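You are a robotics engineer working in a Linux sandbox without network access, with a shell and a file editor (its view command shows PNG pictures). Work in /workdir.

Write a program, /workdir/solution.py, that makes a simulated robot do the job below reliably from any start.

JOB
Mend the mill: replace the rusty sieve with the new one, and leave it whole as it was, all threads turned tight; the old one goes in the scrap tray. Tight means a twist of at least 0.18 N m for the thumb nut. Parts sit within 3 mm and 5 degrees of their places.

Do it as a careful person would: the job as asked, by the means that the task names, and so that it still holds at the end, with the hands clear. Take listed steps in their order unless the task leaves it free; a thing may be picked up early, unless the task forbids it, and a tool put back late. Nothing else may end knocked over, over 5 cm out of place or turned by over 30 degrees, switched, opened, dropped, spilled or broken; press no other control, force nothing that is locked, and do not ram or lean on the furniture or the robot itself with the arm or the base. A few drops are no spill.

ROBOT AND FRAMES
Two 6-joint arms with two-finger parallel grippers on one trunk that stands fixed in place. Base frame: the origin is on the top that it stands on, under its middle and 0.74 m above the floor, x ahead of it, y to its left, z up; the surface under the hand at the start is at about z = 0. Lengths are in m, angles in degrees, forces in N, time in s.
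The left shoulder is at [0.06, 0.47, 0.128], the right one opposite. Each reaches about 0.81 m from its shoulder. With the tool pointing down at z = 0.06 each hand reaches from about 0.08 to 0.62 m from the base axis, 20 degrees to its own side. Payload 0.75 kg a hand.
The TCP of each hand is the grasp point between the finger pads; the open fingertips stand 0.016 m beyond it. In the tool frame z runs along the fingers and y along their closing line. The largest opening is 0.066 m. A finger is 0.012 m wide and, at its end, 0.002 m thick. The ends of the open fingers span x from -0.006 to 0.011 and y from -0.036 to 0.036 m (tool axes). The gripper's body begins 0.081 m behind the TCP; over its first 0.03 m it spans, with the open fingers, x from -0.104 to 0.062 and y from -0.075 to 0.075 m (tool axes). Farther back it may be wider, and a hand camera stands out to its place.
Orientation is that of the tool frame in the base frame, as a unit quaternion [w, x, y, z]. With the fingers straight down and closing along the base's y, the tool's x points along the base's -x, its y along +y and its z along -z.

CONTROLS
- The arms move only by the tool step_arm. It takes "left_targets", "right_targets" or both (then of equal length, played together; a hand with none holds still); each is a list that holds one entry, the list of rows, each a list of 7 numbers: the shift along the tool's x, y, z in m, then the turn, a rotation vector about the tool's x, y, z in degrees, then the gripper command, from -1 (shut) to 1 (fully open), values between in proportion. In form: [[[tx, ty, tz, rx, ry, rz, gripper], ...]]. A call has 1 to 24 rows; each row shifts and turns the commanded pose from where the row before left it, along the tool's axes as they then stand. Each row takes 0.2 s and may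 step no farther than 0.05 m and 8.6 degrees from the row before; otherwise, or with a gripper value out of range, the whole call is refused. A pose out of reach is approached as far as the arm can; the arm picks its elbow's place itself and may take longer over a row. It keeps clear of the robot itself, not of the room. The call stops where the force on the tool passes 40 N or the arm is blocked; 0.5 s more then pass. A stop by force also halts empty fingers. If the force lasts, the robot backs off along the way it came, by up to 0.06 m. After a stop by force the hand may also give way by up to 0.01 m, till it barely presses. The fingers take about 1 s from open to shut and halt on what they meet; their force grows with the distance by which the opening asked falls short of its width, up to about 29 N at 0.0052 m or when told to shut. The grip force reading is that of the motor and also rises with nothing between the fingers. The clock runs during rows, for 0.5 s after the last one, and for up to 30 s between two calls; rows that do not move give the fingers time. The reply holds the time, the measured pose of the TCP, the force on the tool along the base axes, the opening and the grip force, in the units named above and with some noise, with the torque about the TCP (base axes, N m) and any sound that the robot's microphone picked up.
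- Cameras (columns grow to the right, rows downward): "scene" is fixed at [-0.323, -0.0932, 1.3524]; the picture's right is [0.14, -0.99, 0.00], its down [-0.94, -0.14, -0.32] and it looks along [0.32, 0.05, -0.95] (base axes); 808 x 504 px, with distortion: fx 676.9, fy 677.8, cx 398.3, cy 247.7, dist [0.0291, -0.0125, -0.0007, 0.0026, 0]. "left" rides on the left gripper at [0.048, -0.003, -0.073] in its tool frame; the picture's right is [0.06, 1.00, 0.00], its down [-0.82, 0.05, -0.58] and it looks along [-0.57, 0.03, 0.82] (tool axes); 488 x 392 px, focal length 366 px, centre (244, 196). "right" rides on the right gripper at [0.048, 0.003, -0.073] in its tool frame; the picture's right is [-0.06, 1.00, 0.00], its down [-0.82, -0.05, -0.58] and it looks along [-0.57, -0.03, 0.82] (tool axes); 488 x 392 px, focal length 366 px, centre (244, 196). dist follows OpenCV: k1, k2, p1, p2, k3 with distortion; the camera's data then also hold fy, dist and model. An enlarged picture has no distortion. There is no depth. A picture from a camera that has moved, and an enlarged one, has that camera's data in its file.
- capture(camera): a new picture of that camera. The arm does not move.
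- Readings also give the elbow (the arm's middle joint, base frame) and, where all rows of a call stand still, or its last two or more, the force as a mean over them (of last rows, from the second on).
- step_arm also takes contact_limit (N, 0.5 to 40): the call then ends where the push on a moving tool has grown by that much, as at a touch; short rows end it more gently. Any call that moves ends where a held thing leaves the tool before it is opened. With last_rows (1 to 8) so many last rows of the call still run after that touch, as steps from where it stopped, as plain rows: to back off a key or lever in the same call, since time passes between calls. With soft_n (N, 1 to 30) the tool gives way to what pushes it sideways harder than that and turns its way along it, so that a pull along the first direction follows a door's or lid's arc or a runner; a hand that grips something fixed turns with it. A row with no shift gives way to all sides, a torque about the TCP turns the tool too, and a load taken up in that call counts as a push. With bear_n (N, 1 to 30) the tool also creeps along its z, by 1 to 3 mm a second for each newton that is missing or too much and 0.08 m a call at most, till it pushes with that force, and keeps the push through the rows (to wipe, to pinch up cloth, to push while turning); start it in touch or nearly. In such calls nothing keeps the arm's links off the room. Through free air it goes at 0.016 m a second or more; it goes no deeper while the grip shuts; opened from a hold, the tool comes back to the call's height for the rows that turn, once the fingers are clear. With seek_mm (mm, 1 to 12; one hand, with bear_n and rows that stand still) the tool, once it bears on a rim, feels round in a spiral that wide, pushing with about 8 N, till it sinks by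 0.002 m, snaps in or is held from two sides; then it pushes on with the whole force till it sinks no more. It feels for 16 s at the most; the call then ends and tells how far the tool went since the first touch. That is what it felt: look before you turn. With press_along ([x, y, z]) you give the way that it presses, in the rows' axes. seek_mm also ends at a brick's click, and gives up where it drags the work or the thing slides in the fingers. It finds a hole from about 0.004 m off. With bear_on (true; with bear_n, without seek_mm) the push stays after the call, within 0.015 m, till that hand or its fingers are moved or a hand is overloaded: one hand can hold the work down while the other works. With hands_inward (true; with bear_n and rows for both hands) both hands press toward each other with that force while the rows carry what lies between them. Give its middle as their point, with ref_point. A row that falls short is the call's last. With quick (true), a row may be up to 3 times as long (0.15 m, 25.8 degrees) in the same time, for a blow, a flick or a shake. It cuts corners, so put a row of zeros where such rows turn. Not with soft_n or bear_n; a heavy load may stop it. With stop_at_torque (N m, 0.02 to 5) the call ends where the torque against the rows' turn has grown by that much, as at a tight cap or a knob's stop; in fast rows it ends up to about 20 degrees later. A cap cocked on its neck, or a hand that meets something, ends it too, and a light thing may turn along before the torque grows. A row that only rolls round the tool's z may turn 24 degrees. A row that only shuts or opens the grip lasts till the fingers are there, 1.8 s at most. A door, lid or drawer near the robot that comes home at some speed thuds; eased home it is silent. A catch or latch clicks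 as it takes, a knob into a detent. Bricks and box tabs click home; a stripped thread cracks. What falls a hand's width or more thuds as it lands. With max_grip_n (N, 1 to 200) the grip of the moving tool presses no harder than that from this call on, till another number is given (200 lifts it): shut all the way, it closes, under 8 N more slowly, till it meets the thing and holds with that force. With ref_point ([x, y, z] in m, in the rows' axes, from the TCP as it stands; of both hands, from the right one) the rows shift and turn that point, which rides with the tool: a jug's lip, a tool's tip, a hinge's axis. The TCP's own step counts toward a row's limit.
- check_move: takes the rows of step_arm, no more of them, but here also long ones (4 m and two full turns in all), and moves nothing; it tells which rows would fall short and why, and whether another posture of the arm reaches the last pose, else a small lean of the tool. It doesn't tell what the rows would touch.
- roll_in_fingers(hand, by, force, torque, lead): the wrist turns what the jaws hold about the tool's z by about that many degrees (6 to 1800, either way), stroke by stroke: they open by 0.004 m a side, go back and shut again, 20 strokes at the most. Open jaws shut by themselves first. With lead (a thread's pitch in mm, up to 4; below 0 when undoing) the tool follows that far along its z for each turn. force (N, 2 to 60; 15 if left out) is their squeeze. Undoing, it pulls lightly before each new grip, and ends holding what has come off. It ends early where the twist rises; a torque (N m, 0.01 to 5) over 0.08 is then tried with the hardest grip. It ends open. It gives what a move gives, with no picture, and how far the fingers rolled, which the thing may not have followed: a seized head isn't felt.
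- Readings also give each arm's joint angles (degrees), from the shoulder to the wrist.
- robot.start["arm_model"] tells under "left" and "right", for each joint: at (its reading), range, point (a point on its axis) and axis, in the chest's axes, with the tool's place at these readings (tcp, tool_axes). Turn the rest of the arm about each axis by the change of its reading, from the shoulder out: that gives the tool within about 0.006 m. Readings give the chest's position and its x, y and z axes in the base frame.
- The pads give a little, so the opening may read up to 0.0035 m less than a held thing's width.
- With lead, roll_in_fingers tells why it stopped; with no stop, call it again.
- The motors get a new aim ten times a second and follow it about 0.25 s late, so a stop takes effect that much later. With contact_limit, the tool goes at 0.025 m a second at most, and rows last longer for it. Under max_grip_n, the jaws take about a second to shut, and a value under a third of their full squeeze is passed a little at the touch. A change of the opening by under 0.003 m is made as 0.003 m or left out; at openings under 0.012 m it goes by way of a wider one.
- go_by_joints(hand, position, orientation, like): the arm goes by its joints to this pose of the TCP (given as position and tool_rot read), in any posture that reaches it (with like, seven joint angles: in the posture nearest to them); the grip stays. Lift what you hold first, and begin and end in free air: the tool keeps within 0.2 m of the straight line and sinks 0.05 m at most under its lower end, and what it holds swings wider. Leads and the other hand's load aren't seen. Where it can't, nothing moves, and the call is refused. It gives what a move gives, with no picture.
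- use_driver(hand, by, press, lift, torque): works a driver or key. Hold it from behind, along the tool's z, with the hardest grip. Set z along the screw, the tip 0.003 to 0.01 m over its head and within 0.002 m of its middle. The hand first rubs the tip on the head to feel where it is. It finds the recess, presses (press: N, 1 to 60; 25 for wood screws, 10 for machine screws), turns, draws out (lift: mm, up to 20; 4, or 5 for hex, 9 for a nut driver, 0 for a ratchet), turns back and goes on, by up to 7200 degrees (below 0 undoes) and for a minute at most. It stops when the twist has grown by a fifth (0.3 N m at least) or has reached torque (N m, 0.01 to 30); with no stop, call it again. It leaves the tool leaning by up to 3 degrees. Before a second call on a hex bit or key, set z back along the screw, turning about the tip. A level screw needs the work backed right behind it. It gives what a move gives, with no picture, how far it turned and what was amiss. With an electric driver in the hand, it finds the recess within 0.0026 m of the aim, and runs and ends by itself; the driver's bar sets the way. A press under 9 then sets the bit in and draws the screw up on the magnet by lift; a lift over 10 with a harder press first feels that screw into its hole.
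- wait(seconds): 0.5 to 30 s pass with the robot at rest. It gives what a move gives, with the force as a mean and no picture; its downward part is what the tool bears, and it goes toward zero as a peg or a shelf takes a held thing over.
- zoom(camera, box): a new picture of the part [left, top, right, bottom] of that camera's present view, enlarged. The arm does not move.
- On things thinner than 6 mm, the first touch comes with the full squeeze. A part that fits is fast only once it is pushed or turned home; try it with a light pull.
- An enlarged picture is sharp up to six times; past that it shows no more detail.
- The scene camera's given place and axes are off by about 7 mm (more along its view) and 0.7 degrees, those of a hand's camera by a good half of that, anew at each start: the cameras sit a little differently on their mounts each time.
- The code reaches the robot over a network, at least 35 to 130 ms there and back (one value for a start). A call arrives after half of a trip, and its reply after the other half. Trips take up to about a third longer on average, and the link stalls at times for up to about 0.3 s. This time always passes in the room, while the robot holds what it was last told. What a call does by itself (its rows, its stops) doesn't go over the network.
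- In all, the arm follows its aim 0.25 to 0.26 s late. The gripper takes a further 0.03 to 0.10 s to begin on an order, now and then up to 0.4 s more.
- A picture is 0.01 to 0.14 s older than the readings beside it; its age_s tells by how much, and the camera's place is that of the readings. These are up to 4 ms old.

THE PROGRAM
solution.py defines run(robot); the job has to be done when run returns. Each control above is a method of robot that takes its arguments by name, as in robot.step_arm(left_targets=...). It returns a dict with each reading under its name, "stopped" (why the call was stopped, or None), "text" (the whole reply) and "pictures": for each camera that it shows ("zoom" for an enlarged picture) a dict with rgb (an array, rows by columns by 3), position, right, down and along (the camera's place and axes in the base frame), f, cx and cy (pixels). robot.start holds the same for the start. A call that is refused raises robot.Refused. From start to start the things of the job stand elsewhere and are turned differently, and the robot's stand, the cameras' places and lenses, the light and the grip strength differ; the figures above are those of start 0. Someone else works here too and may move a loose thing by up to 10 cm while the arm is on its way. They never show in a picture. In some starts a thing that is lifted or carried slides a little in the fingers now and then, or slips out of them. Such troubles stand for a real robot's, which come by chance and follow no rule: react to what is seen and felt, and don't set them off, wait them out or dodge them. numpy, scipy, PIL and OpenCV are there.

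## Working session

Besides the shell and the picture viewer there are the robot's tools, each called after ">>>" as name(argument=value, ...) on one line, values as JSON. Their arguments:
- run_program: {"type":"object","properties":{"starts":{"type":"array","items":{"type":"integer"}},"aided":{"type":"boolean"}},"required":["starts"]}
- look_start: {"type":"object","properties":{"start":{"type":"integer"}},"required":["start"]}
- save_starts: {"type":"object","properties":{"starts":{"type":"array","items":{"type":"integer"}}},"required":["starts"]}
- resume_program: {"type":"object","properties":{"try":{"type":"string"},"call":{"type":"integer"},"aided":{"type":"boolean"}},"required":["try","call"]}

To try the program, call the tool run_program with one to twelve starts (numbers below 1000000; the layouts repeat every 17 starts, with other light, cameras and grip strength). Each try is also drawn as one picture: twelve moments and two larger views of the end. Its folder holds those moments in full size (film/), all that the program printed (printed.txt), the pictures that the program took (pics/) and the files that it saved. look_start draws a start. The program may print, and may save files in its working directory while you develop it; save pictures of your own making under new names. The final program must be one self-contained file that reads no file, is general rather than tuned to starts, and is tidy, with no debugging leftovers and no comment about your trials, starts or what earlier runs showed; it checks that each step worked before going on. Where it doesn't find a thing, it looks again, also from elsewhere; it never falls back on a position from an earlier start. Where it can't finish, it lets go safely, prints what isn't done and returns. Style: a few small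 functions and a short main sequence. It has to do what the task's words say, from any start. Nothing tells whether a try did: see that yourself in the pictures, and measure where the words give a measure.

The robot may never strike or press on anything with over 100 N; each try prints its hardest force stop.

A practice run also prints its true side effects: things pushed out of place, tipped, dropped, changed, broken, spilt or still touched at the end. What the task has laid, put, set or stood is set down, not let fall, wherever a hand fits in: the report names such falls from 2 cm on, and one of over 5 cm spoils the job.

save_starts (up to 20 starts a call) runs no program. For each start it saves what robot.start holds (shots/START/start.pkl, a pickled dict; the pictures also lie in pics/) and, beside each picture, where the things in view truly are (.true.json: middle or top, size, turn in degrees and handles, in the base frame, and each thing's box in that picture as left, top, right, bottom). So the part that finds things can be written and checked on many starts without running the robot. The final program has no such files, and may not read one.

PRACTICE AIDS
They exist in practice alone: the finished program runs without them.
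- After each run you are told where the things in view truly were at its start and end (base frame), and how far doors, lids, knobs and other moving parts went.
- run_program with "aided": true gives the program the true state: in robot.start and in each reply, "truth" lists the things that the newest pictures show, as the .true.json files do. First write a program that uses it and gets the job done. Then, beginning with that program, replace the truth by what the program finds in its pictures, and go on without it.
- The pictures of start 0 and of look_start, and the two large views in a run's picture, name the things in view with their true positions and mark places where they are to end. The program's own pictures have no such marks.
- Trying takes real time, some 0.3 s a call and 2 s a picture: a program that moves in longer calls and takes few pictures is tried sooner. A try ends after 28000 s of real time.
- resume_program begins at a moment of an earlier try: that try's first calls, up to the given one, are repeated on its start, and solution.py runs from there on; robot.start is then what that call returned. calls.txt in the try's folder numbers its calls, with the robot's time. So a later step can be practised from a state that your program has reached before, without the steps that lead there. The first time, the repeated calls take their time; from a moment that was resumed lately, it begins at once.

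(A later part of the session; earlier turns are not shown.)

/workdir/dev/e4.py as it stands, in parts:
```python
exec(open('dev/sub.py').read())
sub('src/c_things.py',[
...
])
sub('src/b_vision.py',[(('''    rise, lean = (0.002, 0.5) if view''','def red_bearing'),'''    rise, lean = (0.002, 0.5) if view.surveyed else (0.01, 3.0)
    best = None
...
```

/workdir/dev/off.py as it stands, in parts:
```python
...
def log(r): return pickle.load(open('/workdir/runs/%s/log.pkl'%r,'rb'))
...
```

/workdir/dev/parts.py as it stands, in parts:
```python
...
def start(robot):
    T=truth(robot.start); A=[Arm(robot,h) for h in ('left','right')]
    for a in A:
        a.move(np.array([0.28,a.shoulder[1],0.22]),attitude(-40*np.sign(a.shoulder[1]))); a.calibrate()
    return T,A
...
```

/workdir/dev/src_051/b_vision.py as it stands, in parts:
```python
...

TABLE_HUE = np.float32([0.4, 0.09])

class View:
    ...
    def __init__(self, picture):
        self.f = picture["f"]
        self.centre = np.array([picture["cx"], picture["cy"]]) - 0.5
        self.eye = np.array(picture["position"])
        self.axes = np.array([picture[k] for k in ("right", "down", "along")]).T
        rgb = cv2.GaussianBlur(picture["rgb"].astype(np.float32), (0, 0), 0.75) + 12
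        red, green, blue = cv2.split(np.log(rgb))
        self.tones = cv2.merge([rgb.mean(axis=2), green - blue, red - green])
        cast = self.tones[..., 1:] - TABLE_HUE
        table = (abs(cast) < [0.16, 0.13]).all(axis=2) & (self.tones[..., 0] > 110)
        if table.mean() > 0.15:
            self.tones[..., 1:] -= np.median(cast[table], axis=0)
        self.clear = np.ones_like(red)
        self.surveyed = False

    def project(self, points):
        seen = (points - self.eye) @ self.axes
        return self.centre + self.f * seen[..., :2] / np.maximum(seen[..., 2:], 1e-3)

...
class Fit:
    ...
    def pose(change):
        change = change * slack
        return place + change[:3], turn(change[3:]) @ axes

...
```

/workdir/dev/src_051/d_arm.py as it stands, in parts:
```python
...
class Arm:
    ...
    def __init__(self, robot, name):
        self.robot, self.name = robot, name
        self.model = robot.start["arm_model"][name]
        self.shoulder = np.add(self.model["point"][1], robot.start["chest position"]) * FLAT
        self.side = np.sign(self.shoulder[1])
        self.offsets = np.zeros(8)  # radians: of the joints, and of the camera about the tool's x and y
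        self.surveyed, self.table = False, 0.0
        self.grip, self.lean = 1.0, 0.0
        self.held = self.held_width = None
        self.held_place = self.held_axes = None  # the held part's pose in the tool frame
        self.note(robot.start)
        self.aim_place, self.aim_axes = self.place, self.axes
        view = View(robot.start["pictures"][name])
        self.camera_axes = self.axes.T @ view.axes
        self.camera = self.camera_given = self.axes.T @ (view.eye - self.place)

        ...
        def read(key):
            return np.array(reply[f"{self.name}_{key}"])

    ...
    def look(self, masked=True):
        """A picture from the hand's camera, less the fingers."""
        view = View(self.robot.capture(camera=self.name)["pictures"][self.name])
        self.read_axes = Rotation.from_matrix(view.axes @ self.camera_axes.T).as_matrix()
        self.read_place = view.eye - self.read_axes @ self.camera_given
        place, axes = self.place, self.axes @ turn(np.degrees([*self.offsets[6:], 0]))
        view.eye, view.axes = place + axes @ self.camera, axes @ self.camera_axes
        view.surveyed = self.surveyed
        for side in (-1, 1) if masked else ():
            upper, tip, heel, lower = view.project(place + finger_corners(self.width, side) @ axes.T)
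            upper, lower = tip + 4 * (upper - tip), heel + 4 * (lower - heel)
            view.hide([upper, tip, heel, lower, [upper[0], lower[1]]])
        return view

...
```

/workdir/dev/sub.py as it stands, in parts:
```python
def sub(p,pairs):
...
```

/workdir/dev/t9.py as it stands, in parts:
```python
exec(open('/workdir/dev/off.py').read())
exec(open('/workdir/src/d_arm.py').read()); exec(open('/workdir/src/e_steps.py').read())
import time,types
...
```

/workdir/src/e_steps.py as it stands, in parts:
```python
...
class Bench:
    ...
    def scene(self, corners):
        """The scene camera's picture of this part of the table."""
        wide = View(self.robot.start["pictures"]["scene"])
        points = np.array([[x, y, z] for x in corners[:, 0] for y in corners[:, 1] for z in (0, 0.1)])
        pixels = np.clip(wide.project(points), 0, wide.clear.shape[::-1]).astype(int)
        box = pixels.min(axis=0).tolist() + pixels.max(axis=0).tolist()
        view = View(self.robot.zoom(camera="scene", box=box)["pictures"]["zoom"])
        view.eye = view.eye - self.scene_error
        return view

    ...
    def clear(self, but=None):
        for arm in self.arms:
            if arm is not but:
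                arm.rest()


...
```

```bash
cd /workdir; cat dev/harness.py; cat dev/off.py; cat dev/build.sh; nproc; df -h . | tail -1
```

```text
# ======== harness
import pickle, traceback, functools, inspect
np.set_printoptions(precision=1, suppress=True, linewidth=250)
LOG=[]; STATE=dict(t=0,n=0,depth=0,truth=None,tag='')
def fmt(x):
    if isinstance(x,Thing): return x.name
    if isinstance(x,Arm): return x.name
    if isinstance(x,(Bench,View)) or callable(x): return ''
    if isinstance(x,Fit): return 'Fit(%s tilt %.1f q %.2f seen %.2f)'%(x.place*1e3,tilt(x.axes),x.quality,x.seen)
    if isinstance(x,np.ndarray): return str(x*1e3) if x.shape==(3,) else ''
    if isinstance(x,Body): return [k.name for k,b in BODIES.items() if b is x][0]
    if isinstance(x,tuple): return ' '.join(map(fmt,x))
    if isinstance(x,float): return '%.4g'%x
    return str(x)
def say(*a): print('%6.1f #%d'%(STATE['t'],STATE['n']),'. '*STATE['depth']+' '.join(str(x) for x in a if str(x)))
def traced(f,enter=True,extra=None):
    @functools.wraps(f)
    def g(*a,**k):
        head=f.__name__+' '+' '.join(s for s in map(fmt,a) if s); old=STATE['tag']
        if enter: say('>',head); STATE['tag']=head
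        STATE['depth']+=1
        try: r=f(*a,**k)
        except Failed as e:
            if not getattr(e,'told',0): e.told=1; say('FAILED',e)
            raise
        finally: STATE['depth']-=1; STATE['tag']=old
        if r is not None or not enter or extra: say('<',head,'=',fmt(r),extra(r,*a) if extra else '')
        return r
    return g
TN={'mill':'food mill bowl','crank':'paddle crank'}
def true_of(r,view,thing,*a):
    LOG[-1].setdefault('fits',[]).append((thing.name,r and (r.place,r.axes,r.quality)))
    t={t['name']:t for t in STATE['truth'] or []}.get(TN.get(thing.name,thing.name))
    return 'pic %d'%(len(LOG)-1)+(' true %s yaw %s tilt %s'%(np.int32(np.round(np.r_[t['centre'][:2],t['foot_top_z'][0]]*1e3)),t['yaw'],t['tilt']) if t else '')
for _n in 'locate survey mill_stands handle_bearing knob_bearing pick set_down slip_on unscrew tighten get_ready free_spot stands_at take_apart scrap_sieve put_on back_off retrieve measure_fallen stand_up aim_crank map_room'.split():
    if _n in globals(): globals()[_n]=traced(globals()[_n])
meet_nut=traced(meet_nut,False)
STEPS=[(n,globals().get(f.__name__,f),*r) for n,f,*r in STEPS]
check_hold=(lambda f:lambda arm:(lambda old,r:say('hold',old*1e3,'->',arm.held_place*1e3,'w',arm.width,'tilt',turn_of(arm.axes@arm.held_axes@turn(-bearing((arm.axes@arm.held_axes)[:,0])*UP))) or r)(arm.held_place,f(arm)))(check_hold)
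_fit=fit_thing
def fit_thing(*a,**k): return _fit(*a,**k) if inspect.stack(0)[1].function=='find_in' else traced(_fit,False,true_of)(*a,**k)
find_in=traced(find_in,False,true_of)
Arm.find_camera=traced(Arm.find_camera,False,lambda r,a:fmt(a.camera-a.camera_given))
H=[]
_creep=Arm.creep
def creep(s,goal,*a,**k):
    r=_creep(s,goal,*a,**k); H.append('%.1f,%.1f,%.1f|%.0f,%.0f'%(*((s.place-goal)*1e3),(s.read_place[2]-s.aim_place[2])*1e3,s.push)); return r
Arm.creep=creep
def hist(*a):
    s=' '.join(H); H.clear(); return s
Arm.sink=traced(Arm.sink,False,hist); Arm.rise=traced(Arm.rise,False,hist)
Arm.roll=traced(Arm.roll,False,lambda r,a,*x:'twist %.2f push %.0f w %.4f'%(a.twist,a.push,a.width))
_look=Arm.look
def look(s,*a,**k):
    v=_look(s,*a,**k); LOG[-1].update(h=s.name,eye=v.eye,axes=v.axes,p=s.place,R=s.axes,w=float(s.width),surveyed=s.surveyed); return v
Arm.look=look
_mf=measure_fallen
def measure_fallen(bench,arm,body,place,*a):
    r=_mf(bench,arm,body,place,*a); th=[k for k,b in BODIES.items() if b is body][0]
    for e in LOG[-4:]: e['body']=(th.name,r,place)
    t=[t for e in LOG[-4:] for t in e['truth'] or [] if t['name']==TN.get(th.name,th.name)]
    say('  pics',len(LOG)-4,'..',t and {k:t[-1][k] for k in ('centre','yaw','tilt')})
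    return r
DEBUG=dict(on=0,b=None)
def peek(arm,tag):
    if DEBUG['on'] and PEEK:
        old,STATE['tag']=STATE['tag'],tag; arm.look(); DEBUG['b'].scene(square(arm.place*[1.1,1.1,0]+[.03,0,0],0.17)); STATE['tag']=old
        t=[t for e in LOG[-2:] for t in e['truth'] or [] if t['name']==TN.get(DEBUG['on'].name,DEBUG['on'].name)]
        say('  peek',tag,len(LOG)-2,'w',arm.width,t and {k:t[-1][k] for k in ('centre','yaw','tilt')})
def wrapped(f,before=None,after=None):
    def g(*a,**k):
        before and before(*a); r=f(*a,**k); after and after(*a); return r
    return g
stand_up=wrapped(stand_up,lambda b,a,p,*x:DEBUG.update(on=p,b=b),lambda *a:DEBUG.update(on=0))
Arm.rise=wrapped(Arm.rise,lambda a,*x:peek(a,'prerise'))
Arm.sink=wrapped(Arm.sink,lambda a,*x:a.held and peek(a,'presink'),lambda a,*x:a.held and peek(a,'sunk'))
set_down=wrapped(set_down,lambda b,a,*x:peek(a,'lifted'))
back_off=wrapped(back_off,lambda b:DEBUG.update(on=0))
_ls=np.linalg.lstsq
def lstsq(A,b,**k):
    r=_ls(A,b,**k)
    if A.shape[1]>8: STATE['res']=np.std(A@r[0]-b),A.shape[0],(A@r[0]-b)[-8:-3]
    return r
np.linalg.lstsq=lstsq
survey=wrapped(survey,None,lambda b,a:say('SURVEY',a.name,np.degrees(a.offsets),'res %.2f n %d %s'%STATE['res']))
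PEEK=0
DROP=dict(left=None,open=0,done=set(),width=0)
_pick=pick
def pick(bench,arm,part):
    key=part.name,bench.is_mounted(part); DROP['left']=None
    if key not in DROP['done'] and RNG.random()<CHANCE.get(key,0):
        DROP.update(left=RNG.uniform(*RANGE),arm=arm,out=key[1],mill=bench.places[MILL]); say('PLAN DROP',key,DROP['left'])
    DROP['done'].add(key)
    return _pick(bench,arm,part)
def inject(k):
    arm=DROP.get('arm')
    if not arm or not arm.held or arm.name+'_targets' not in k: return
    p,R=arm.aim_place,arm.aim_axes
    for row in k[arm.name+'_targets'][0]:
        if DROP['left'] is not None:
            p,R=p+R@row[:3],R@turn(row[3:6]); d=span(p-DROP['mill'])
            if (d>DROP['left']-0.02 if DROP['out'] else d<DROP['left']+0.02): DROP.update(left=None,open=1); say('INJECTED DROP',arm.held.name,'%.3f'%d)
        if DROP['open']: row[6]=(arm.held_width+0.01)/0.033-1
class Spy:
    def __init__(s,robot): s.r=robot; s.start=robot.start; s.Refused=robot.Refused
    def __getattr__(s,n):
        def call(**k):
            if n=='step_arm': inject(k)
            r=getattr(s.r,n)(**k); STATE['n']+=1
            if DROP['open']:
                DROP['open']=0; r=s.r.step_arm(**{DROP['arm'].name+'_targets':[[[0]*6+[-1]]]}); STATE['n']+=1
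            STATE['t']=r.get('time_s',STATE['t'])
            for p in (r.get('pictures') or {}).values():
                STATE['truth']=r.get('truth'); LOG.append(dict(tag=STATE['tag'],h='scene',pic=p,eye=np.array(p['position']),axes=np.array([p[k] for k in ('right','down','along')]).T,truth=r.get('truth'),n=STATE['n']))
            if n not in ('capture','zoom'):
                x=[l[:170] for l in r['text'].split('\n') if not l.lstrip().startswith(('left','right','chest','time_s','stops so')) and 'joints allow' not in l]
                if x: say('NOTE',x)
            return r
        return call
THINGS={t.name:t for t in (MILL,TRAY,*BODIES)}
class Dump(pickle.Pickler):
    def persistent_id(s,o): return o.name if isinstance(o,Thing) else 'robot' if isinstance(o,Spy) else o.__name__ if o is Bench or o is Arm else None
class Load(pickle.Unpickler):
    def persistent_load(s,k): return dict(THINGS,robot=STATE['spy'],Bench=Bench,Arm=Arm)[k]
def snapshot(bench):
    with open('state_%d.pkl'%STATE['n'],'wb') as f: Dump(f).dump((bench,bench.robot.start,STATE['n'],STATE['step']))
_attempt=attempt
def attempt(bench,*steps):
    STATE['step']=([f for _,f in STEPS]+[back_off]).index(steps[-1]); snapshot(bench); say('ATTEMPT',STATE['step'],len(steps))
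    STATE['tries']=STATE.get('tries',0)+(len(steps)>1)
    if STATE['tries']>MAXTRIES or len(LOG)>MAXPICS or STATE['step']>LASTSTEP: raise SystemExit
    return _attempt(bench,*steps)
_run=run
def run(robot):
    global RNG
    spy=STATE['spy']=Spy(robot); RNG=np.random.default_rng(SEED+int(abs(robot.start['left_position'][1])*1e4))
    try:
        if RESUME:
            import glob
            st=robot.start; S=[(Load(open(f,'rb')).load(),f) for f in glob.glob(RESUME)]
            (bench,spy.start,STATE['n'],k),f=min(S,key=lambda s:sum(np.abs(a.read_place-st[a.name+'_position']).sum() for a in s[0][0].arms)); say('RESUMED',f); FIX(bench)
            for a in bench.arms:
                if np.abs(a.read_place-st[a.name+'_position']).sum()>0.002: a.note(st); a.aim_place,a.aim_axes,a.grip=a.read_place,a.read_axes,float(np.clip(a.width/0.033-1,-1,1))
            for _,step in STEPS[k:]:
                if not any(attempt(bench,recover,step) for _ in range(8)): break
        else: _run(spy)
        say('END')
    except SystemExit: say('CUT SHORT')
    except Exception: say('CRASH',traceback.format_exc()[-700:])
    finally: pickle.dump(LOG,open('log.pkl','wb')); print(' '*3000)
FIX=lambda b:0
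CHANCE,SEED,RESUME,MAXTRIES,MAXPICS,LASTSTEP={},0,None,7,260,9
RANGE=(0.03,0.17)
import pickle,json,glob,cv2,numpy as np
np.set_printoptions(precision=2,suppress=True,linewidth=220)
for f in sorted(glob.glob('/workdir/src/[a-c]_*.py')): exec(open(f).read())
def scene(s):
    d=pickle.load(open('/workdir/shots/%d/start.pkl'%s,'rb'))['pictures']['scene']
    K=np.array([[d['f'],0,d['cx']],[0,d['fy'],d['cy']],[0,0,1]]); d=dict(d); d['rgb']=cv2.undistort(d['rgb'],K,np.array(d['dist'],float))
    t=json.load(open(glob.glob('/workdir/shots/%d/pics/*scene.true.json'%s)[0]))
    t=[v for v in t.values() if isinstance(v,list)][0]
    v=View(d); v.rgb=d['rgb']; return v,{x['name']:x for x in t}
def corners(width,side): return np.array([[0.0121,0.0104,-0.004],[0.0087,0,0.016],[-0.0018,0,0.016],[-0.0089,0.0019,-0.004]])*[1,side,1]+[0,side*width/2,0]
def hand(e):
    v=View(e['pic']); v.rgb=e['pic']['rgb']; v.eye,v.axes=e['eye'],e['axes']
    if e['h']!='scene':
      for side in (-1,1):
        U,A,B,L=v.project(e['p']+corners(e['w'],side)@e['R'].T); U=A+(U-A)*4; L=B+(L-B)*4
        cv2.fillPoly(v.clear,[np.int32([U,A,B,L,[U[0],L[1]]])],0)
      v.clear=cv2.erode(v.clear,np.ones((7,7)))
    return v
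def log(r): return pickle.load(open('/workdir/runs/%s/log.pkl'%r,'rb'))
def draw(view,O,p,R,k=1,im=None,col=(0,255,0)):
    if im is None: im=cv2.resize(view.rgb[:,:,::-1],None,fx=k,fy=k,interpolation=cv2.INTER_CUBIC)
    for u in view.project(p+O[:,:3]@R.T):
        u=np.round((u+.5)*k-.5).astype(int)
        if 0<=u[0]<im.shape[1] and 0<=u[1]<im.shape[0]: cv2.circle(im,tuple(map(int,u)),1 if k>1 else 0,col,-1)
    return im
def grid(ims,cols,name='/workdir/dev/m.png'):
    ims=list(ims)
    while len(ims)%cols: ims.append(0*ims[0])
    cv2.imwrite(name,np.vstack([np.hstack(ims[i:i+cols]) for i in range(0,len(ims),cols)]))
cd /workdir; cat src/[a-e]_*.py > solution.py; [ "$1" = final ] || { cat dev/harness.py; echo "$1"; } >> solution.py; python3 -c "import solution" && rm -rf __pycache__; date
2
/dev/vda        252G   33G   49G  41% /
```

```bash
cd /workdir; cat > dev/bright2.py <<'E'
import glob, cv2, numpy as np, re
def tones_of(im):
    rgb = cv2.GaussianBlur(im[...,::-1].astype(np.float32), (0, 0), 0.75) + 12
    red, green, blue = cv2.split(np.log(rgb))
    return cv2.merge([rgb.mean(axis=2), green - blue, red - green])
def table_tone(im):
    tones = tones_of(im).reshape(-1, 3)
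    bright = tones[tones[:, 0] > 0.6 * np.percentile(tones[:, 0], 95)]
    return np.median(bright[bright[:, 1] > np.percentile(bright[:, 1], 93) - 0.1], axis=0)
seen={}
rows=[]
for d in sorted(glob.glob('runs/*_start*'))[::-1]:
    s=int(re.findall(r'(\d+)$',d)[0])
    if s in seen: continue
    seen[s]=1
    for c in ('scene','left','right'):
        im=cv2.imread(f'{d}/pics/000_{c}.png')
        if im is None: continue
        t0=table_tone(im)
        t=tones_of(im); m=(abs(t-t0)<[0.25*t0[0],0.08,0.06]).all(2)
        m=cv2.erode(np.uint8(cv2.medianBlur(np.uint8(m),5)),np.ones((9,9)))>0
        g=im.astype(np.float32).mean(2); hp=g-cv2.GaussianBlur(g,(0,0),2)
        noise=hp[m].std()/t0[0] if m.any() else np.nan
        gx=np.hypot(cv2.Sobel(g,-1,1,0),cv2.Sobel(g,-1,0,1)); g2=cv2.GaussianBlur(g,(0,0),2); gy=np.hypot(cv2.Sobel(g2,-1,1,0),cv2.Sobel(g2,-1,0,1))
        sharp=np.percentile(gx,99.7)/np.percentile(gy,99.5)
        fs=sorted(glob.glob(f'{d}/pics/*_{"zoom" if c=="scene" else c}.png'))
        later=[]
        for f in fs[1::max(len(fs)//12,1)]:
            t=tones_of(cv2.imread(f)); m=(abs(t-t0)[...,1:]<[0.12,0.1]).all(2)&(t[...,0]>0.6*t0[0])
            if m.mean()>0.15: later.append(np.median(t[m],axis=0))
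        if later:
            l=np.median(later,axis=0)
            rows.append((s,c,*t0,l[0]/t0[0],l[1]-t0[1],l[2]-t0[2],noise,sharp,np.std(np.array(later)[:,1])))
        else: print('none',s,c,t0)
for k,n in enumerate('grey yellow red lgrey lyel lred noise sharp sdyel'.split()):
    v=sorted((round(float(r[2+k]),3),r[0],r[1][0]) for r in rows if r[2+k]==r[2+k])
    print(n,len(v),v[:4],v[len(v)//2][0],v[-4:])
E
python3 dev/bright2.py
```

```text
grey 405 [(48.058, 139, 'r'), (125.883, 67, 'r'), (133.442, 105, 'r'), (135.045, 134, 'r')] 167.624 [(219.19, 35, 'r'), (220.202, 0, 's'), (231.115, 120, 'l'), (236.713, 69, 'r')]
yellow 405 [(0.276, 18, 'l'), (0.313, 35, 'l'), (0.316, 137, 'l'), (0.326, 69, 'r')] 0.415 [(0.482, 55, 'l'), (0.488, 38, 'l'), (0.493, 134, 'l'), (0.497, 55, 'r')]
red 405 [(-0.021, 124, 's'), (0.002, 18, 'l'), (0.006, 137, 's'), (0.016, 144, 'r')] 0.09 [(0.168, 127, 's'), (0.185, 23, 'r'), (0.188, 56, 's'), (0.204, 102, 's')]
lgrey 405 [(0.812, 59, 'l'), (0.858, 69, 'r'), (0.864, 18, 'r'), (0.873, 120, 'l')] 1.006 [(1.154, 19, 'r'), (1.157, 81, 'r'), (1.178, 104, 'r'), (1.203, 105, 'r')]
lyel 405 [(-0.027, 15, 'l'), (-0.02, 2, 'l'), (-0.018, 38, 'r'), (-0.017, 123, 'r')] -0.002 [(0.02, 103, 'r'), (0.022, 18, 'r'), (0.042, 1, 'r'), (0.042, 137, 'r')]
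lred 405 [(-0.005, 2, 'l'), (-0.004, 23, 'l'), (-0.004, 92, 'l'), (-0.004, 141, 'r')] 0.0 [(0.005, 120, 'l'), (0.006, 35, 'r'), (0.008, 137, 'r'), (0.023, 69, 'r')]
noise 405 [(0.004, 69, 'r'), (0.005, 13, 'r'), (0.005, 18, 'l'), (0.005, 18, 'r')] 0.009 [(0.016, 136, 'r'), (0.017, 67, 'r'), (0.017, 124, 'r'), (0.024, 139, 'r')]
sharp 405 [(1.965, 115, 'r'), (1.995, 82, 'l'), (2.033, 72, 'r'), (2.08, 119, 'l')] 2.93 [(3.721, 21, 'r'), (3.746, 136, 'r'), (3.763, 123, 'r'), (3.829, 83, 'r')]
sdyel 405 [(0.0, 8, 'l'), (0.0, 17, 's'), (0.0, 25, 'l'), (0.0, 31, 'l')] 0.007 [(0.021, 1, 'r'), (0.021, 52, 'r'), (0.021, 86, 'r'), (0.022, 15, 'l')][ WARN:0@45.190] global loadsave.cpp:275 findDecoder imread_('runs/048_start96/pics/000_scene.png'): can't open/read file: check file path/integrity
[ WARN:0@45.190] global loadsave.cpp:275 findDecoder imread_('runs/048_start96/pics/000_left.png'): can't open/read file: check file path/integrity
[ WARN:0@45.190] global loadsave.cpp:275 findDecoder imread_('runs/048_start96/pics/000_right.png'): can't open/read file: check file path/integrity
[ WARN:0@77.203] global loadsave.cpp:275 findDecoder imread_('runs/043_start47/pics/000_scene.png'): can't open/read file: check file path/integrity
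[ WARN:0@77.203] global loadsave.cpp:275 findDecoder imread_('runs/043_start47/pics/000_left.png'): can't open/read file: check file path/integrity
[ WARN:0@77.203] global loadsave.cpp:275 findDecoder imread_('runs/043_start47/pics/000_right.png'): can't open/read file: check file path/integrity
[ WARN:0@94.332] global loadsave.cpp:275 findDecoder imread_('runs/040_start11/pics/000_scene.png'): can't open/read file: check file path/integrity
[ WARN:0@94.332] global loadsave.cpp:275 findDecoder imread_('runs/040_start11/pics/000_left.png'): can't open/read file: check file path/integrity
[ WARN:0@94.332] global loadsave.cpp:275 findDecoder imread_('runs/040_start11/pics/000_right.png'): can't open/read file: check file path/integrity
[ WARN:0@104.405] global loadsave.cpp:275 findDecoder imread_('runs/038_start14/pics/000_scene.png'): can't open/read file: check file path/integrity
[ WARN:0@104.405] global loadsave.cpp:275 findDecoder imread_('runs/038_start14/pics/000_left.png'): can't open/read file: check file path/integrity
[ WARN:0@104.405] global loadsave.cpp:275 findDecoder imread_('runs/038_start14/pics/000_right.png'): can't open/read file: check file path/integrity
[ WARN:0@104.405] global loadsave.cpp:275 findDecoder imread_('runs/037_start10/pics/000_scene.png'): can't open/read file: check file path/integrity
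[ WARN:0@104.405] global loadsave.cpp:275 findDecoder imread_('runs/037_start10/pics/000_left.png'): can't open/read file: check file path/integrity
[ WARN:0@104.405] global loadsave.cpp:275 findDecoder imread_('runs/037_start10/pics/000_right.png'): can't open/read file: check file path/integrity
[ WARN:0@104.405] global loadsave.cpp:275 findDecoder imread_('runs/036_start12/pics/000_scene.png'): can't open/read file: check file path/integrity
[ WARN:0@104.405] global loadsave.cpp:275 findDecoder imread_('runs/036_start12/pics/000_left.png'): can't open/read file: check file path/integrity
[ WARN:0@104.405] global loadsave.cpp:275 findDecoder imread_('runs/036_start12/pics/000_right.png'): can't open/read file: check file path/integrity
[ WARN:0@122.993] global loadsave.cpp:275 findDecoder imread_('runs/021_start20/pics/000_scene.png'): can't open/read file: check file path/integrity
[ WARN:0@122.993] global loadsave.cpp:275 findDecoder imread_('runs/021_start20/pics/000_left.png'): can't open/read file: check file path/integrity
[ WARN:0@122.994] global loadsave.cpp:275 findDecoder imread_('runs/021_start20/pics/000_right.png'): can't open/read file: check file path/integrity
```

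```bash
cd /workdir; diff -rq src dev/src_051; cat > /tmp/e.py <<'E'
exec(open('dev/sub.py').read())
sub('src/b_vision.py',[(('TABLE_HUE = ','        self.clear = np.ones_like(red)\n'),'''TABLE_TONE = np.float32([168, 0.405, 0.09])


def tones_of(picture):
    """A picture as grey, yellowness and redness."""
    rgb = cv2.GaussianBlur(picture["rgb"].astype(np.float32), (0, 0), 0.75) + 12
    red, green, blue = cv2.split(np.log(rgb))
    return cv2.merge([rgb.mean(axis=2), green - blue, red - green])


def table_tone(picture):
    """The tone in which a camera shows the table, the yellowest of the large, bright things."""
    tones = tones_of(picture).reshape(-1, 3)
    bright = tones[tones[:, 0] > 0.6 * np.percentile(tones[:, 0], 95)]
    return np.median(bright[bright[:, 1] > np.percentile(bright[:, 1], 93) - 0.1], axis=0)


class View:
    """A picture's tones, less its camera's exposure and colour cast, with that camera's pose."""

    def __init__(self, picture, table=TABLE_TONE):
        self.f = picture["f"]
        self.centre = np.array([picture["cx"], picture["cy"]]) - 0.5
        self.eye = np.array(picture["position"])
        self.axes = np.array([picture[k] for k in ("right", "down", "along")]).T
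        self.tones = tones_of(picture)
        self.tones[..., 0] *= TABLE_TONE[0] / table[0]
        self.tones[..., 1:] += TABLE_TONE[1:] - table[1:]
        self.clear = np.ones(self.tones.shape[:2], np.float32)
''')])
E
cat dev/sub.py
```

```text
def sub(p,pairs):
    s=open(p).read()
    for a,b in pairs:
        if isinstance(a,tuple):
            i=s.index(a[0]); j=s.index(a[1],i) if a[1] else len(s); s=s[:i]+b+s[j:]
        else:
            assert s.count(a)==1,(p,a,s.count(a)); s=s.replace(a,b)
    open(p,'w').write(s)
```

```bash
cd /workdir; cat > /tmp/e.py <<'E'
exec(open('dev/sub.py').read())
sub('src/b_vision.py',[(('TABLE_HUE = ','        self.surveyed = False\n'),'''TABLE_TONE = np.float32([165, 0.4, 0.09])


def tones_of(picture):
    """A picture as grey, yellowness and redness."""
    rgb = cv2.GaussianBlur(picture["rgb"].astype(np.float32), (0, 0), 0.75) + 12
    red, green, blue = cv2.split(np.log(rgb))
    return cv2.merge([rgb.mean(axis=2), green - blue, red - green])


def table_tone(picture):
    """The tone in which a picture shows the table, the yellowest of the large, bright things."""
    tones = tones_of(picture).reshape(-1, 3)
    bright = tones[tones[:, 0] > 0.6 * np.percentile(tones[:, 0], 95)]
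    return np.median(bright[bright[:, 1] > np.percentile(bright[:, 1], 93) - 0.1], axis=0)


class View:
    """A picture's tones, with its camera's pose. The table's tone tells the exposure and colour cast."""

    def __init__(self, picture, table=TABLE_TONE):
        self.f = picture["f"]
        self.centre = np.array([picture["cx"], picture["cy"]]) - 0.5
        self.eye = np.array(picture["position"])
        self.axes = np.array([picture[k] for k in ("right", "down", "along")]).T
        self.tones = tones_of(picture)
        self.tones[..., 0] *= TABLE_TONE[0] / table[0]
        self.tones[..., 1:] += TABLE_TONE[1:] - table[1:]
        self.clear = np.ones(self.tones.shape[:2], np.float32)
''')])
sub('src/d_arm.py',[('''        view = View(robot.start["pictures"][name])
''','''        picture = robot.start["pictures"][name]
        view, self.table_tones = View(picture), [table_tone(picture)]
'''),('''        view = View(self.robot.capture(camera=self.name)["pictures"][self.name])
''','''        picture = self.robot.capture(camera=self.name)["pictures"][self.name]
        if not self.surveyed:
            self.table_tones.append(table_tone(picture))
        view = View(picture, np.median(self.table_tones, axis=0))
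''')])
sub('src/e_steps.py',[('''        wide = View(self.robot.start["pictures"]["scene"])
''','''        wide = self.robot.start["pictures"]["scene"]
'''),('''np.clip(wide.project(points), 0, wide.clear.shape[::-1]).astype(int)''','''np.clip(View(wide).project(points), 0, wide["rgb"].shape[1::-1]).astype(int)'''),
('''["pictures"]["zoom"])''','''["pictures"]["zoom"], table_tone(wide))''')])
E
python3 /tmp/e.py; cat > dev/bright3.py <<'E'
exec(open('/workdir/dev/off.py').read())
rows=[]
for d in sorted(glob.glob('runs/05[012]_start*')+glob.glob('runs/04[679]_start*')):
    L=log(d[5:])
    for h in ('left','right'):
        E=[e for e in L if e['h']==h]
        pre=[table_tone(e['pic']) for e in E if not e['surveyed']]
        if len(pre)<4: continue
        t0=np.median(pre,axis=0); later=[]
        for e in [e for e in E if e['surveyed']][::4]:
            t=tones_of(e['pic']); m=(abs(t-t0)[...,1:]<[0.12,0.1]).all(2)&(t[...,0]>0.6*t0[0])
            if m.mean()>0.15: later.append(np.median(t[m],axis=0))
        if later:
            l=np.median(later,axis=0); rows.append((d[5:],h,*t0,l[0]/t0[0],*(l-t0)[1:],np.ptp(np.array(pre)[:,1])))
for k,n in enumerate('grey yellow red lgrey lyel lred ptp'.split()):
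    v=sorted((round(float(r[2+k]),3),r[0][9:],r[1][0]) for r in rows)
    print(n,len(v),v[:3],v[len(v)//2][0],v[-3:])
E
python3 dev/bright3.py; grep -n "FAILED\|INJECT" runs/052_start144/printed.txt runs/052_start135/printed.txt | cut -c 5-150
```

```text
grey 132 [(139.856, '89', 'r'), (140.267, '141', 'l'), (141.19, '89', 'r')] 167.766 [(197.844, '120', 'l'), (199.006, '104', 'r'), (201.964, '135', 'l')]
yellow 132 [(0.326, '137', 'l'), (0.339, '120', 'l'), (0.342, '91', 'l')] 0.422 [(0.473, '140', 'r'), (0.474, '123', 'r'), (0.485, '134', 'l')]
red 132 [(0.02, '144', 'r'), (0.029, '114', 'l'), (0.035, '112', 'r')] 0.091 [(0.148, '95', 'l'), (0.149, '124', 'r'), (0.163, '134', 'l')]
lgrey 132 [(0.909, '113', 'l'), (0.929, '113', 'r'), (0.938, '86', 'r')] 1.002 [(1.066, '81', 'r'), (1.078, '87', 'l'), (1.09, '83', 'r')]
lyel 132 [(-0.023, '123', 'r'), (-0.022, '145', 'r'), (-0.022, '89', 'r')] -0.006 [(0.004, '114', 'l'), (0.004, '116', 'r'), (0.005, '80', 'l')]
lred 132 [(-0.006, '145', 'r'), (-0.005, '117', 'r'), (-0.005, '75', 'r')] -0.001 [(-0.0, '98', 'l'), (0.001, '120', 'r'), (0.001, '137', 'r')]
ptp 132 [(0.007, '113', 'r'), (0.008, '130', 'r'), (0.008, '96', 'r')] 0.018 [(0.052, '137', 'r'), (0.065, '103', 'r'), (0.082, '120', 'r')]
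/052_start144/printed.txt:189: 406.9 #348 . . INJECTED DROP rusty sieve 0.195
/052_start144/printed.txt:190: 410.4 #350 . . FAILED the rusty sieve slipped from the fingers
/052_start144/printed.txt:362: 884.8 #746 . . . FAILED the rusty sieve slipped from the fingers
/052_start144/printed.txt:837:2149.5 #1859 . . FAILED the rusty sieve slipped from the fingers
/052_start144/printed.txt:900:2297.3 #1989 . . FAILED the rusty sieve slipped from the fingers
/052_start135/printed.txt:196: 398.6 #381 . . INJECTED DROP crank 0.109
/052_start135/printed.txt:197: 402.1 #383 . . FAILED the crank slipped from the fingers
/052_start135/printed.txt:219: 445.7 #421 . . . FAILED the crank slipped from the fingers
/052_start135/printed.txt:364: 733.0 #696 . . INJECTED DROP brass collar 0.110
/052_start135/printed.txt:365: 737.3 #698 . . FAILED the brass collar slipped from the fingers
/052_start135/printed.txt:444: 949.4 #885 . FAILED the left arm met something
/052_start135/printed.txt:485:1058.8 #980 . FAILED the brass collar was not found
/052_start135/printed.txt:525:1166.5 #1072 . FAILED the brass collar was not found
/052_start135/printed.txt:565:1273.3 #1164 . FAILED the brass collar was not found
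/052_start135/printed.txt:605:1380.1 #1256 . FAILED the brass collar was not found
```

```bash
cd /workdir; sed -i 's/np.float32(\[165, 0.4, 0.09\])/np.float32([167, 0.405, 0.09])/' src/b_vision.py; sed -n 185,420p runs/052_start144/printed.txt | grep -v "< sink\|< rise\|find_in mill\|locate right mill\|> stands_at\|> measure\|> free" | cut -c 1-190 | head -120
```

```text
 405.7 #346 . . > mill_stands right
 405.7 #347 . . . < fit_thing mill [194.7 -20.1   0.7] = Fit([194.3 -22.    1.2] tilt 0.0 q 1.00 seen 0.09) pic 60 true [191  27   0] yaw -91.0 tilt 0
 405.7 #347 . . < mill_stands right = True
 405.7 #347 . > set_down right [ 220.4 -236.6    4.7] 0
 406.9 #348 . . INJECTED DROP rusty sieve 0.195
 410.4 #350 . . FAILED the rusty sieve slipped from the fingers
Mishap: the rusty sieve slipped from the fingers.
 410.4 #350 ATTEMPT 2 2
 410.4 #350 > back_off 
 412.8 #351 > retrieve rusty sieve
 418.1 #355 . . < fit_thing rusty sieve [193.5 -22.4  37.1] = Fit([191.7 -28.7  46.8] tilt 0.2 q 0.79 seen 1.00) pic 62 true [ 203 -167   -1] yaw -99.0 tilt 18
 418.1 #355 . < stands_at right rusty sieve [193.5 -22.4  37.1] = False
 428.9 #365 .   pics 63 .. {'centre': [0.203, -0.167, 0.033], 'yaw': -99.0, 'tilt': 18}
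 432.3 #367 . < find_in rusty sieve 0 = None pic 67 true [ 203 -167   -1] yaw -99.0 tilt 18
 435.1 #369 . < find_in rusty sieve 0.0006936 = None pic 68 true [ 203 -167   -1] yaw -99.0 tilt 18
 447.6 #378 . < measure_fallen right rusty sieve [ 205.  -162.4   50. ] 0.33 30 = [ 206.1 -168.9   36.8] [  20.4 -343.3  939. ]
 447.6 #378 .   pics 69 .. {'centre': [0.203, -0.167, 0.033], 'yaw': -99.0, 'tilt': 18}
 460.8 #387 . < measure_fallen right rusty sieve [ 206.1 -168.9   36.8] 0.22 27 = [ 206.8 -167.8   38.1] [  20.4 -343.3  939. ]
 460.8 #387 .   pics 73 .. {'centre': [0.203, -0.167, 0.033], 'yaw': -99.0, 'tilt': 18}
 460.8 #387 . > stand_up right rusty sieve [ 206.8 -167.8   38.1] [  20.4 -343.3  939. ]
 460.8 #387 . . < free_spot right rusty sieve 0.35 = [ 395.  -325.     0.7]
 487.2 #406 . . > set_down right [ 395.  -325.     0.7] 0.1157
 503.5 #418 > retrieve rusty sieve
 510.8 #424 . . < fit_thing rusty sieve [193.5 -22.9  37.1] = Fit([191.6 -29.3  46.9] tilt 0.1 q 0.77 seen 1.00) pic 78 true [ 397 -322   -4] yaw 4.0 tilt 10
 510.8 #424 . < stands_at right rusty sieve [193.5 -22.9  37.1] = False
 513.8 #426 . < find_in rusty sieve 0.0006936 = None pic 79 true [ 397 -322   -4] yaw 4.0 tilt 10
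 524.4 #434 . < measure_fallen right rusty sieve [ 395. -325.   50.] 0.33 30 = [ 402.4 -320.5   21.5] [-141.7   98.4  985. ]
 524.4 #434 .   pics 80 .. {'centre': [0.397, -0.322, 0.021], 'yaw': 4.0, 'tilt': 10}
 537.4 #443 . < measure_fallen right rusty sieve [ 402.4 -320.5   21.5] 0.22 48 = [ 404.1 -321.4   30.8] [-79.8 113.4 990.3]
 537.4 #443 .   pics 84 .. {'centre': [0.397, -0.322, 0.021], 'yaw': 4.0, 'tilt': 10}
 537.4 #443 . > stand_up right rusty sieve [ 404.1 -321.4   30.8] [-79.8 113.4 990.3]
 537.4 #443 . . < free_spot right rusty sieve 0.35 = [ 395.  -325.     0.7]
 558.9 #461 . . > set_down right [ 395.  -325.     0.7] 23.59
 577.3 #477 > retrieve rusty sieve
 586.0 #483 . . < fit_thing rusty sieve [193.3 -22.9  37.1] = Fit([191.3 -29.4  46.9] tilt 0.1 q 0.78 seen 1.00) pic 89 true [ 388 -325    0] yaw 67.0 tilt 0
 586.0 #483 . < stands_at right rusty sieve [193.3 -22.9  37.1] = False
 588.9 #485 . < find_in rusty sieve 0.0006936 = Fit([ 394.5 -325.2    3.3] tilt 1.0 q 0.83 seen 1.00) pic 90 true [ 388 -325    0] yaw 67.0 tilt 0
 591.1 #488 . < find_in rusty sieve 0.0006936 = Fit([ 394.3 -323.7    2.6] tilt 0.8 q 0.81 seen 1.00) pic 91 true [ 388 -325    0] yaw 67.0 tilt 0
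 591.1 #489 . . < fit_thing rusty sieve [ 394.3 -323.7    0.7] = Fit([ 394.2 -323.7    3.2] tilt 0.7 q 0.81 seen 1.00) pic 92 true [ 388 -325    0] yaw 67.0 tilt 0
 591.1 #489 . < stands_at right rusty sieve [ 394.3 -323.7    0.7] = True
 591.1 #489 . > stand_up right rusty sieve [ 394.3 -323.7   17.7] [   0.    0. 1000.]
 591.1 #489 . . < free_spot right rusty sieve 0.35 = [ 395.  -325.     0.7]
 612.7 #508 . . > set_down right [ 395.  -325.     0.7] 25
 629.3 #521 > retrieve rusty sieve
 637.6 #527 . . < fit_thing rusty sieve [193.2 -22.9  37.2] = Fit([191.2 -29.4  46.9] tilt 0.2 q 0.77 seen 1.00) pic 94 true [ 388 -321    0] yaw 130.0 tilt 0
 637.6 #527 . < stands_at right rusty sieve [193.2 -22.9  37.2] = False
 640.6 #529 . < find_in rusty sieve 0.0006936 = Fit([ 394.1 -321.3    3.2] tilt 0.9 q 0.81 seen 1.00) pic 95 true [ 388 -321    0] yaw 130.0 tilt 0
 642.7 #532 . < find_in rusty sieve 0.0006936 = Fit([ 394.1 -320.     2.5] tilt 0.5 q 0.83 seen 1.00) pic 96 true [ 388 -321    0] yaw 130.0 tilt 0
 642.7 #533 . . < fit_thing rusty sieve [ 394.1 -320.     0.7] = Fit([ 394.  -320.     3.3] tilt 0.4 q 0.83 seen 1.00) pic 97 true [ 388 -321    0] yaw 130.0 tilt 0
 642.7 #533 . < stands_at right rusty sieve [ 394.1 -320.     0.7] = True
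 642.7 #533 . > stand_up right rusty sieve [ 394.1 -320.    17.7] [   0.    0. 1000.]
 642.7 #533 . . < free_spot right rusty sieve 0.35 = [ 395.  -325.     0.7]
 664.5 #552 . . > set_down right [ 395.  -325.     0.7] 25
 683.3 #568 > retrieve rusty sieve
 691.4 #574 . . < fit_thing rusty sieve [193.3 -23.   37. ] = Fit([191.3 -29.3  46.7] tilt 0.2 q 0.78 seen 1.00) pic 99 true [ 388 -323    0] yaw -159.0 tilt 0
 691.4 #574 . < stands_at right rusty sieve [193.3 -23.   37. ] = False
 694.3 #576 . < find_in rusty sieve 0.0006936 = Fit([ 393.  -322.3    2.6] tilt 0.8 q 0.80 seen 1.00) pic 100 true [ 388 -323    0] yaw -159.0 tilt 0
 696.5 #579 . < find_in rusty sieve 0.0006936 = Fit([ 393.5 -321.4    2.9] tilt 0.6 q 0.81 seen 1.00) pic 101 true [ 388 -323    0] yaw -159.0 tilt 0
 696.5 #580 . . < fit_thing rusty sieve [ 393.5 -321.4    0.7] = Fit([ 393.4 -321.4    3.4] tilt 0.5 q 0.83 seen 1.00) pic 102 true [ 388 -323    0] yaw -159.0 tilt 0
 696.5 #580 . < stands_at right rusty sieve [ 393.5 -321.4    0.7] = True
 696.5 #580 . > stand_up right rusty sieve [ 393.5 -321.4   17.7] [   0.    0. 1000.]
 696.5 #580 . . < free_spot right rusty sieve 0.35 = [ 395.  -325.     0.7]
 718.4 #599 . . > set_down right [ 395.  -325.     0.7] 25
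 737.4 #616 > retrieve rusty sieve
 745.5 #622 . . < fit_thing rusty sieve [193.3 -23.2  37.2] = Fit([191.3 -29.7  47. ] tilt 0.1 q 0.77 seen 1.00) pic 104 true [ 388 -325    0] yaw -95.0 tilt 0
 745.5 #622 . < stands_at right rusty sieve [193.3 -23.2  37.2] = False
 748.4 #624 . < find_in rusty sieve 0.0006936 = Fit([ 394.2 -326.     2.9] tilt 0.9 q 0.84 seen 1.00) pic 105 true [ 388 -325    0] yaw -95.0 tilt 0
 750.5 #627 . < find_in rusty sieve 0.0006936 = Fit([ 393.9 -323.5    2.7] tilt 0.6 q 0.84 seen 1.00) pic 106 true [ 388 -325    0] yaw -95.0 tilt 0
 750.5 #628 . . < fit_thing rusty sieve [ 393.9 -323.5    0.7] = Fit([ 393.8 -323.5    3.1] tilt 0.6 q 0.83 seen 1.00) pic 107 true [ 388 -325    0] yaw -95.0 tilt 0
 750.5 #628 . < stands_at right rusty sieve [ 393.9 -323.5    0.7] = True
 750.5 #628 . > stand_up right rusty sieve [ 393.9 -323.5   17.7] [   0.    0. 1000.]
 750.5 #628 . . < free_spot right rusty sieve 0.35 = [ 395.  -325.     0.7]
 772.5 #647 . . > set_down right [ 395.  -325.     0.7] 25
Mishap: the rusty sieve cannot be stood up.
 791.2 #664 ATTEMPT 2 2
 791.2 #664 > back_off 
 800.2 #671 > retrieve rusty sieve
 805.5 #675 . . < fit_thing rusty sieve [193.3 -23.   37.1] = Fit([191.3 -29.3  46.7] tilt 0.2 q 0.79 seen 1.00) pic 109 true [ 388 -324    0] yaw -25.0 tilt 0
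 805.5 #675 . < stands_at right rusty sieve [193.3 -23.   37.1] = False
 808.5 #677 . < find_in rusty sieve 0.0006936 = Fit([ 393.9 -323.8    2.7] tilt 0.9 q 0.82 seen 1.00) pic 110 true [ 388 -324    0] yaw -25.0 tilt 0
 810.6 #680 . < find_in rusty sieve 0.0006936 = Fit([ 393.8 -322.3    2.3] tilt 0.7 q 0.80 seen 1.00) pic 111 true [ 388 -324    0] yaw -25.0 tilt 0
 810.6 #681 . . < fit_thing rusty sieve [ 393.8 -322.3    0.7] = Fit([ 393.6 -322.4    3.1] tilt 0.7 q 0.80 seen 1.00) pic 112 true [ 388 -324    0] yaw -25.0 tilt 0
 810.6 #681 . < stands_at right rusty sieve [ 393.8 -322.3    0.7] = True
 810.6 #681 . > stand_up right rusty sieve [ 393.8 -322.3   17.7] [   0.    0. 1000.]
 810.6 #681 . . < free_spot right rusty sieve 0.35 = [ 395.  -325.     0.7]
 832.4 #700 . . > set_down right [ 395.  -325.     0.7] 25
 851.5 #717 > retrieve rusty sieve
 860.0 #723 . . < fit_thing rusty sieve [193.4 -23.1  37.1] = Fit([191.4 -29.4  46.8] tilt 0.2 q 0.77 seen 1.00) pic 114 true [ 388 -323    0] yaw 40.0 tilt 0
 860.0 #723 . < stands_at right rusty sieve [193.4 -23.1  37.1] = False
 862.9 #725 . < find_in rusty sieve 0.0006936 = Fit([ 394.7 -323.4    3.1] tilt 0.9 q 0.83 seen 1.00) pic 115 true [ 388 -323    0] yaw 40.0 tilt 0
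 865.1 #728 . < find_in rusty sieve 0.0006936 = Fit([ 394.7 -321.7    2.1] tilt 0.7 q 0.80 seen 1.00) pic 116 true [ 388 -323    0] yaw 40.0 tilt 0
 865.1 #729 . . < fit_thing rusty sieve [ 394.7 -321.7    0.7] = Fit([ 394.4 -322.     3.1] tilt 0.7 q 0.81 seen 1.00) pic 117 true [ 388 -323    0] yaw 40.0 tilt 0
 865.1 #729 . < stands_at right rusty sieve [ 394.7 -321.7    0.7] = True
 865.1 #729 . > stand_up right rusty sieve [ 394.7 -321.7   17.7] [   0.    0. 1000.]
 865.1 #729 . . < free_spot right rusty sieve 0.35 = [ 395.  -325.     0.7]
 884.8 #746 . . . NOTE ['stopped in row 3 (right hand): the held thing left the tool; the commanded pose is now the measured one']
 884.8 #746 . . . FAILED the rusty sieve slipped from the fingers
Mishap: the rusty sieve slipped from the fingers.
 884.8 #746 ATTEMPT 2 2
 884.8 #746 > back_off 
 893.7 #753 > retrieve rusty sieve
 898.8 #757 . . < fit_thing rusty sieve [193.4 -23.   37. ] = Fit([191.5 -29.4  46.7] tilt 0.2 q 0.76 seen 1.00) pic 119 true [ 387 -321    0] yaw 50.0 tilt 0
 898.8 #757 . < stands_at right rusty sieve [193.4 -23.   37. ] = False
 901.6 #759 . < find_in rusty sieve 0.0006936 = Fit([ 393.  -321.2    2.9] tilt 1.0 q 0.82 seen 1.00) pic 120 true [ 387 -321    0] yaw 50.0 tilt 0
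 903.8 #762 . < find_in rusty sieve 0.0006936 = Fit([ 393.1 -318.9    2.3] tilt 0.8 q 0.80 seen 1.00) pic 121 true [ 387 -321    0] yaw 50.0 tilt 0
 903.8 #763 . . < fit_thing rusty sieve [ 393.1 -318.9    0.7] = Fit([ 393.  -318.9    3. ] tilt 0.7 q 0.82 seen 1.00) pic 122 true [ 387 -321    0] yaw 50.0 tilt 0
 903.8 #763 . < stands_at right rusty sieve [ 393.1 -318.9    0.7] = True
 903.8 #763 . > stand_up right rusty sieve [ 393.1 -318.9   17.7] [   0.    0. 1000.]
 903.8 #763 . . < free_spot right rusty sieve 0.35 = [ 395.  -325.     0.7]
 925.5 #782 . . > set_down right [ 395.  -325.     0.7] 25
 945.7 #800 > retrieve rusty sieve
 954.2 #806 . . < fit_thing rusty sieve [193.2 -23.2  37. ] = Fit([191.2 -29.5  46.7] tilt 0.2 q 0.78 seen 1.00) pic 124 true [ 388 -323    0] yaw 114.0 tilt 0
 954.2 #806 . < stands_at right rusty sieve [193.2 -23.2  37. ] = False
 957.1 #808 . < find_in rusty sieve 0.0006936 = Fit([ 393.8 -323.4    2.9] tilt 0.9 q 0.80 seen 1.00) pic 125 true [ 388 -323    0] yaw 114.0 tilt 0
 959.3 #811 . < find_in rusty sieve 0.0006936 = Fit([ 394.5 -322.     2.6] tilt 0.5 q 0.84 seen 1.00) pic 126 true [ 388 -323    0] yaw 114.0 tilt 0
 959.3 #812 . . < fit_thing rusty sieve [ 394.5 -322.     0.7] = Fit([ 394.3 -322.3    3.3] tilt 0.6 q 0.83 seen 1.00) pic 127 true [ 388 -323    0] yaw 114.0 tilt 0
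 959.3 #812 . < stands_at right rusty sieve [ 394.5 -322.     0.7] = True
 959.3 #812 . > stand_up right rusty sieve [ 394.5 -322.    17.7] [   0.    0. 1000.]
 959.3 #812 . . < free_spot right rusty sieve 0.35 = [ 395.  -325.     0.7]
 980.1 #830 . . > set_down right [ 395.  -325.     0.7] 25
```

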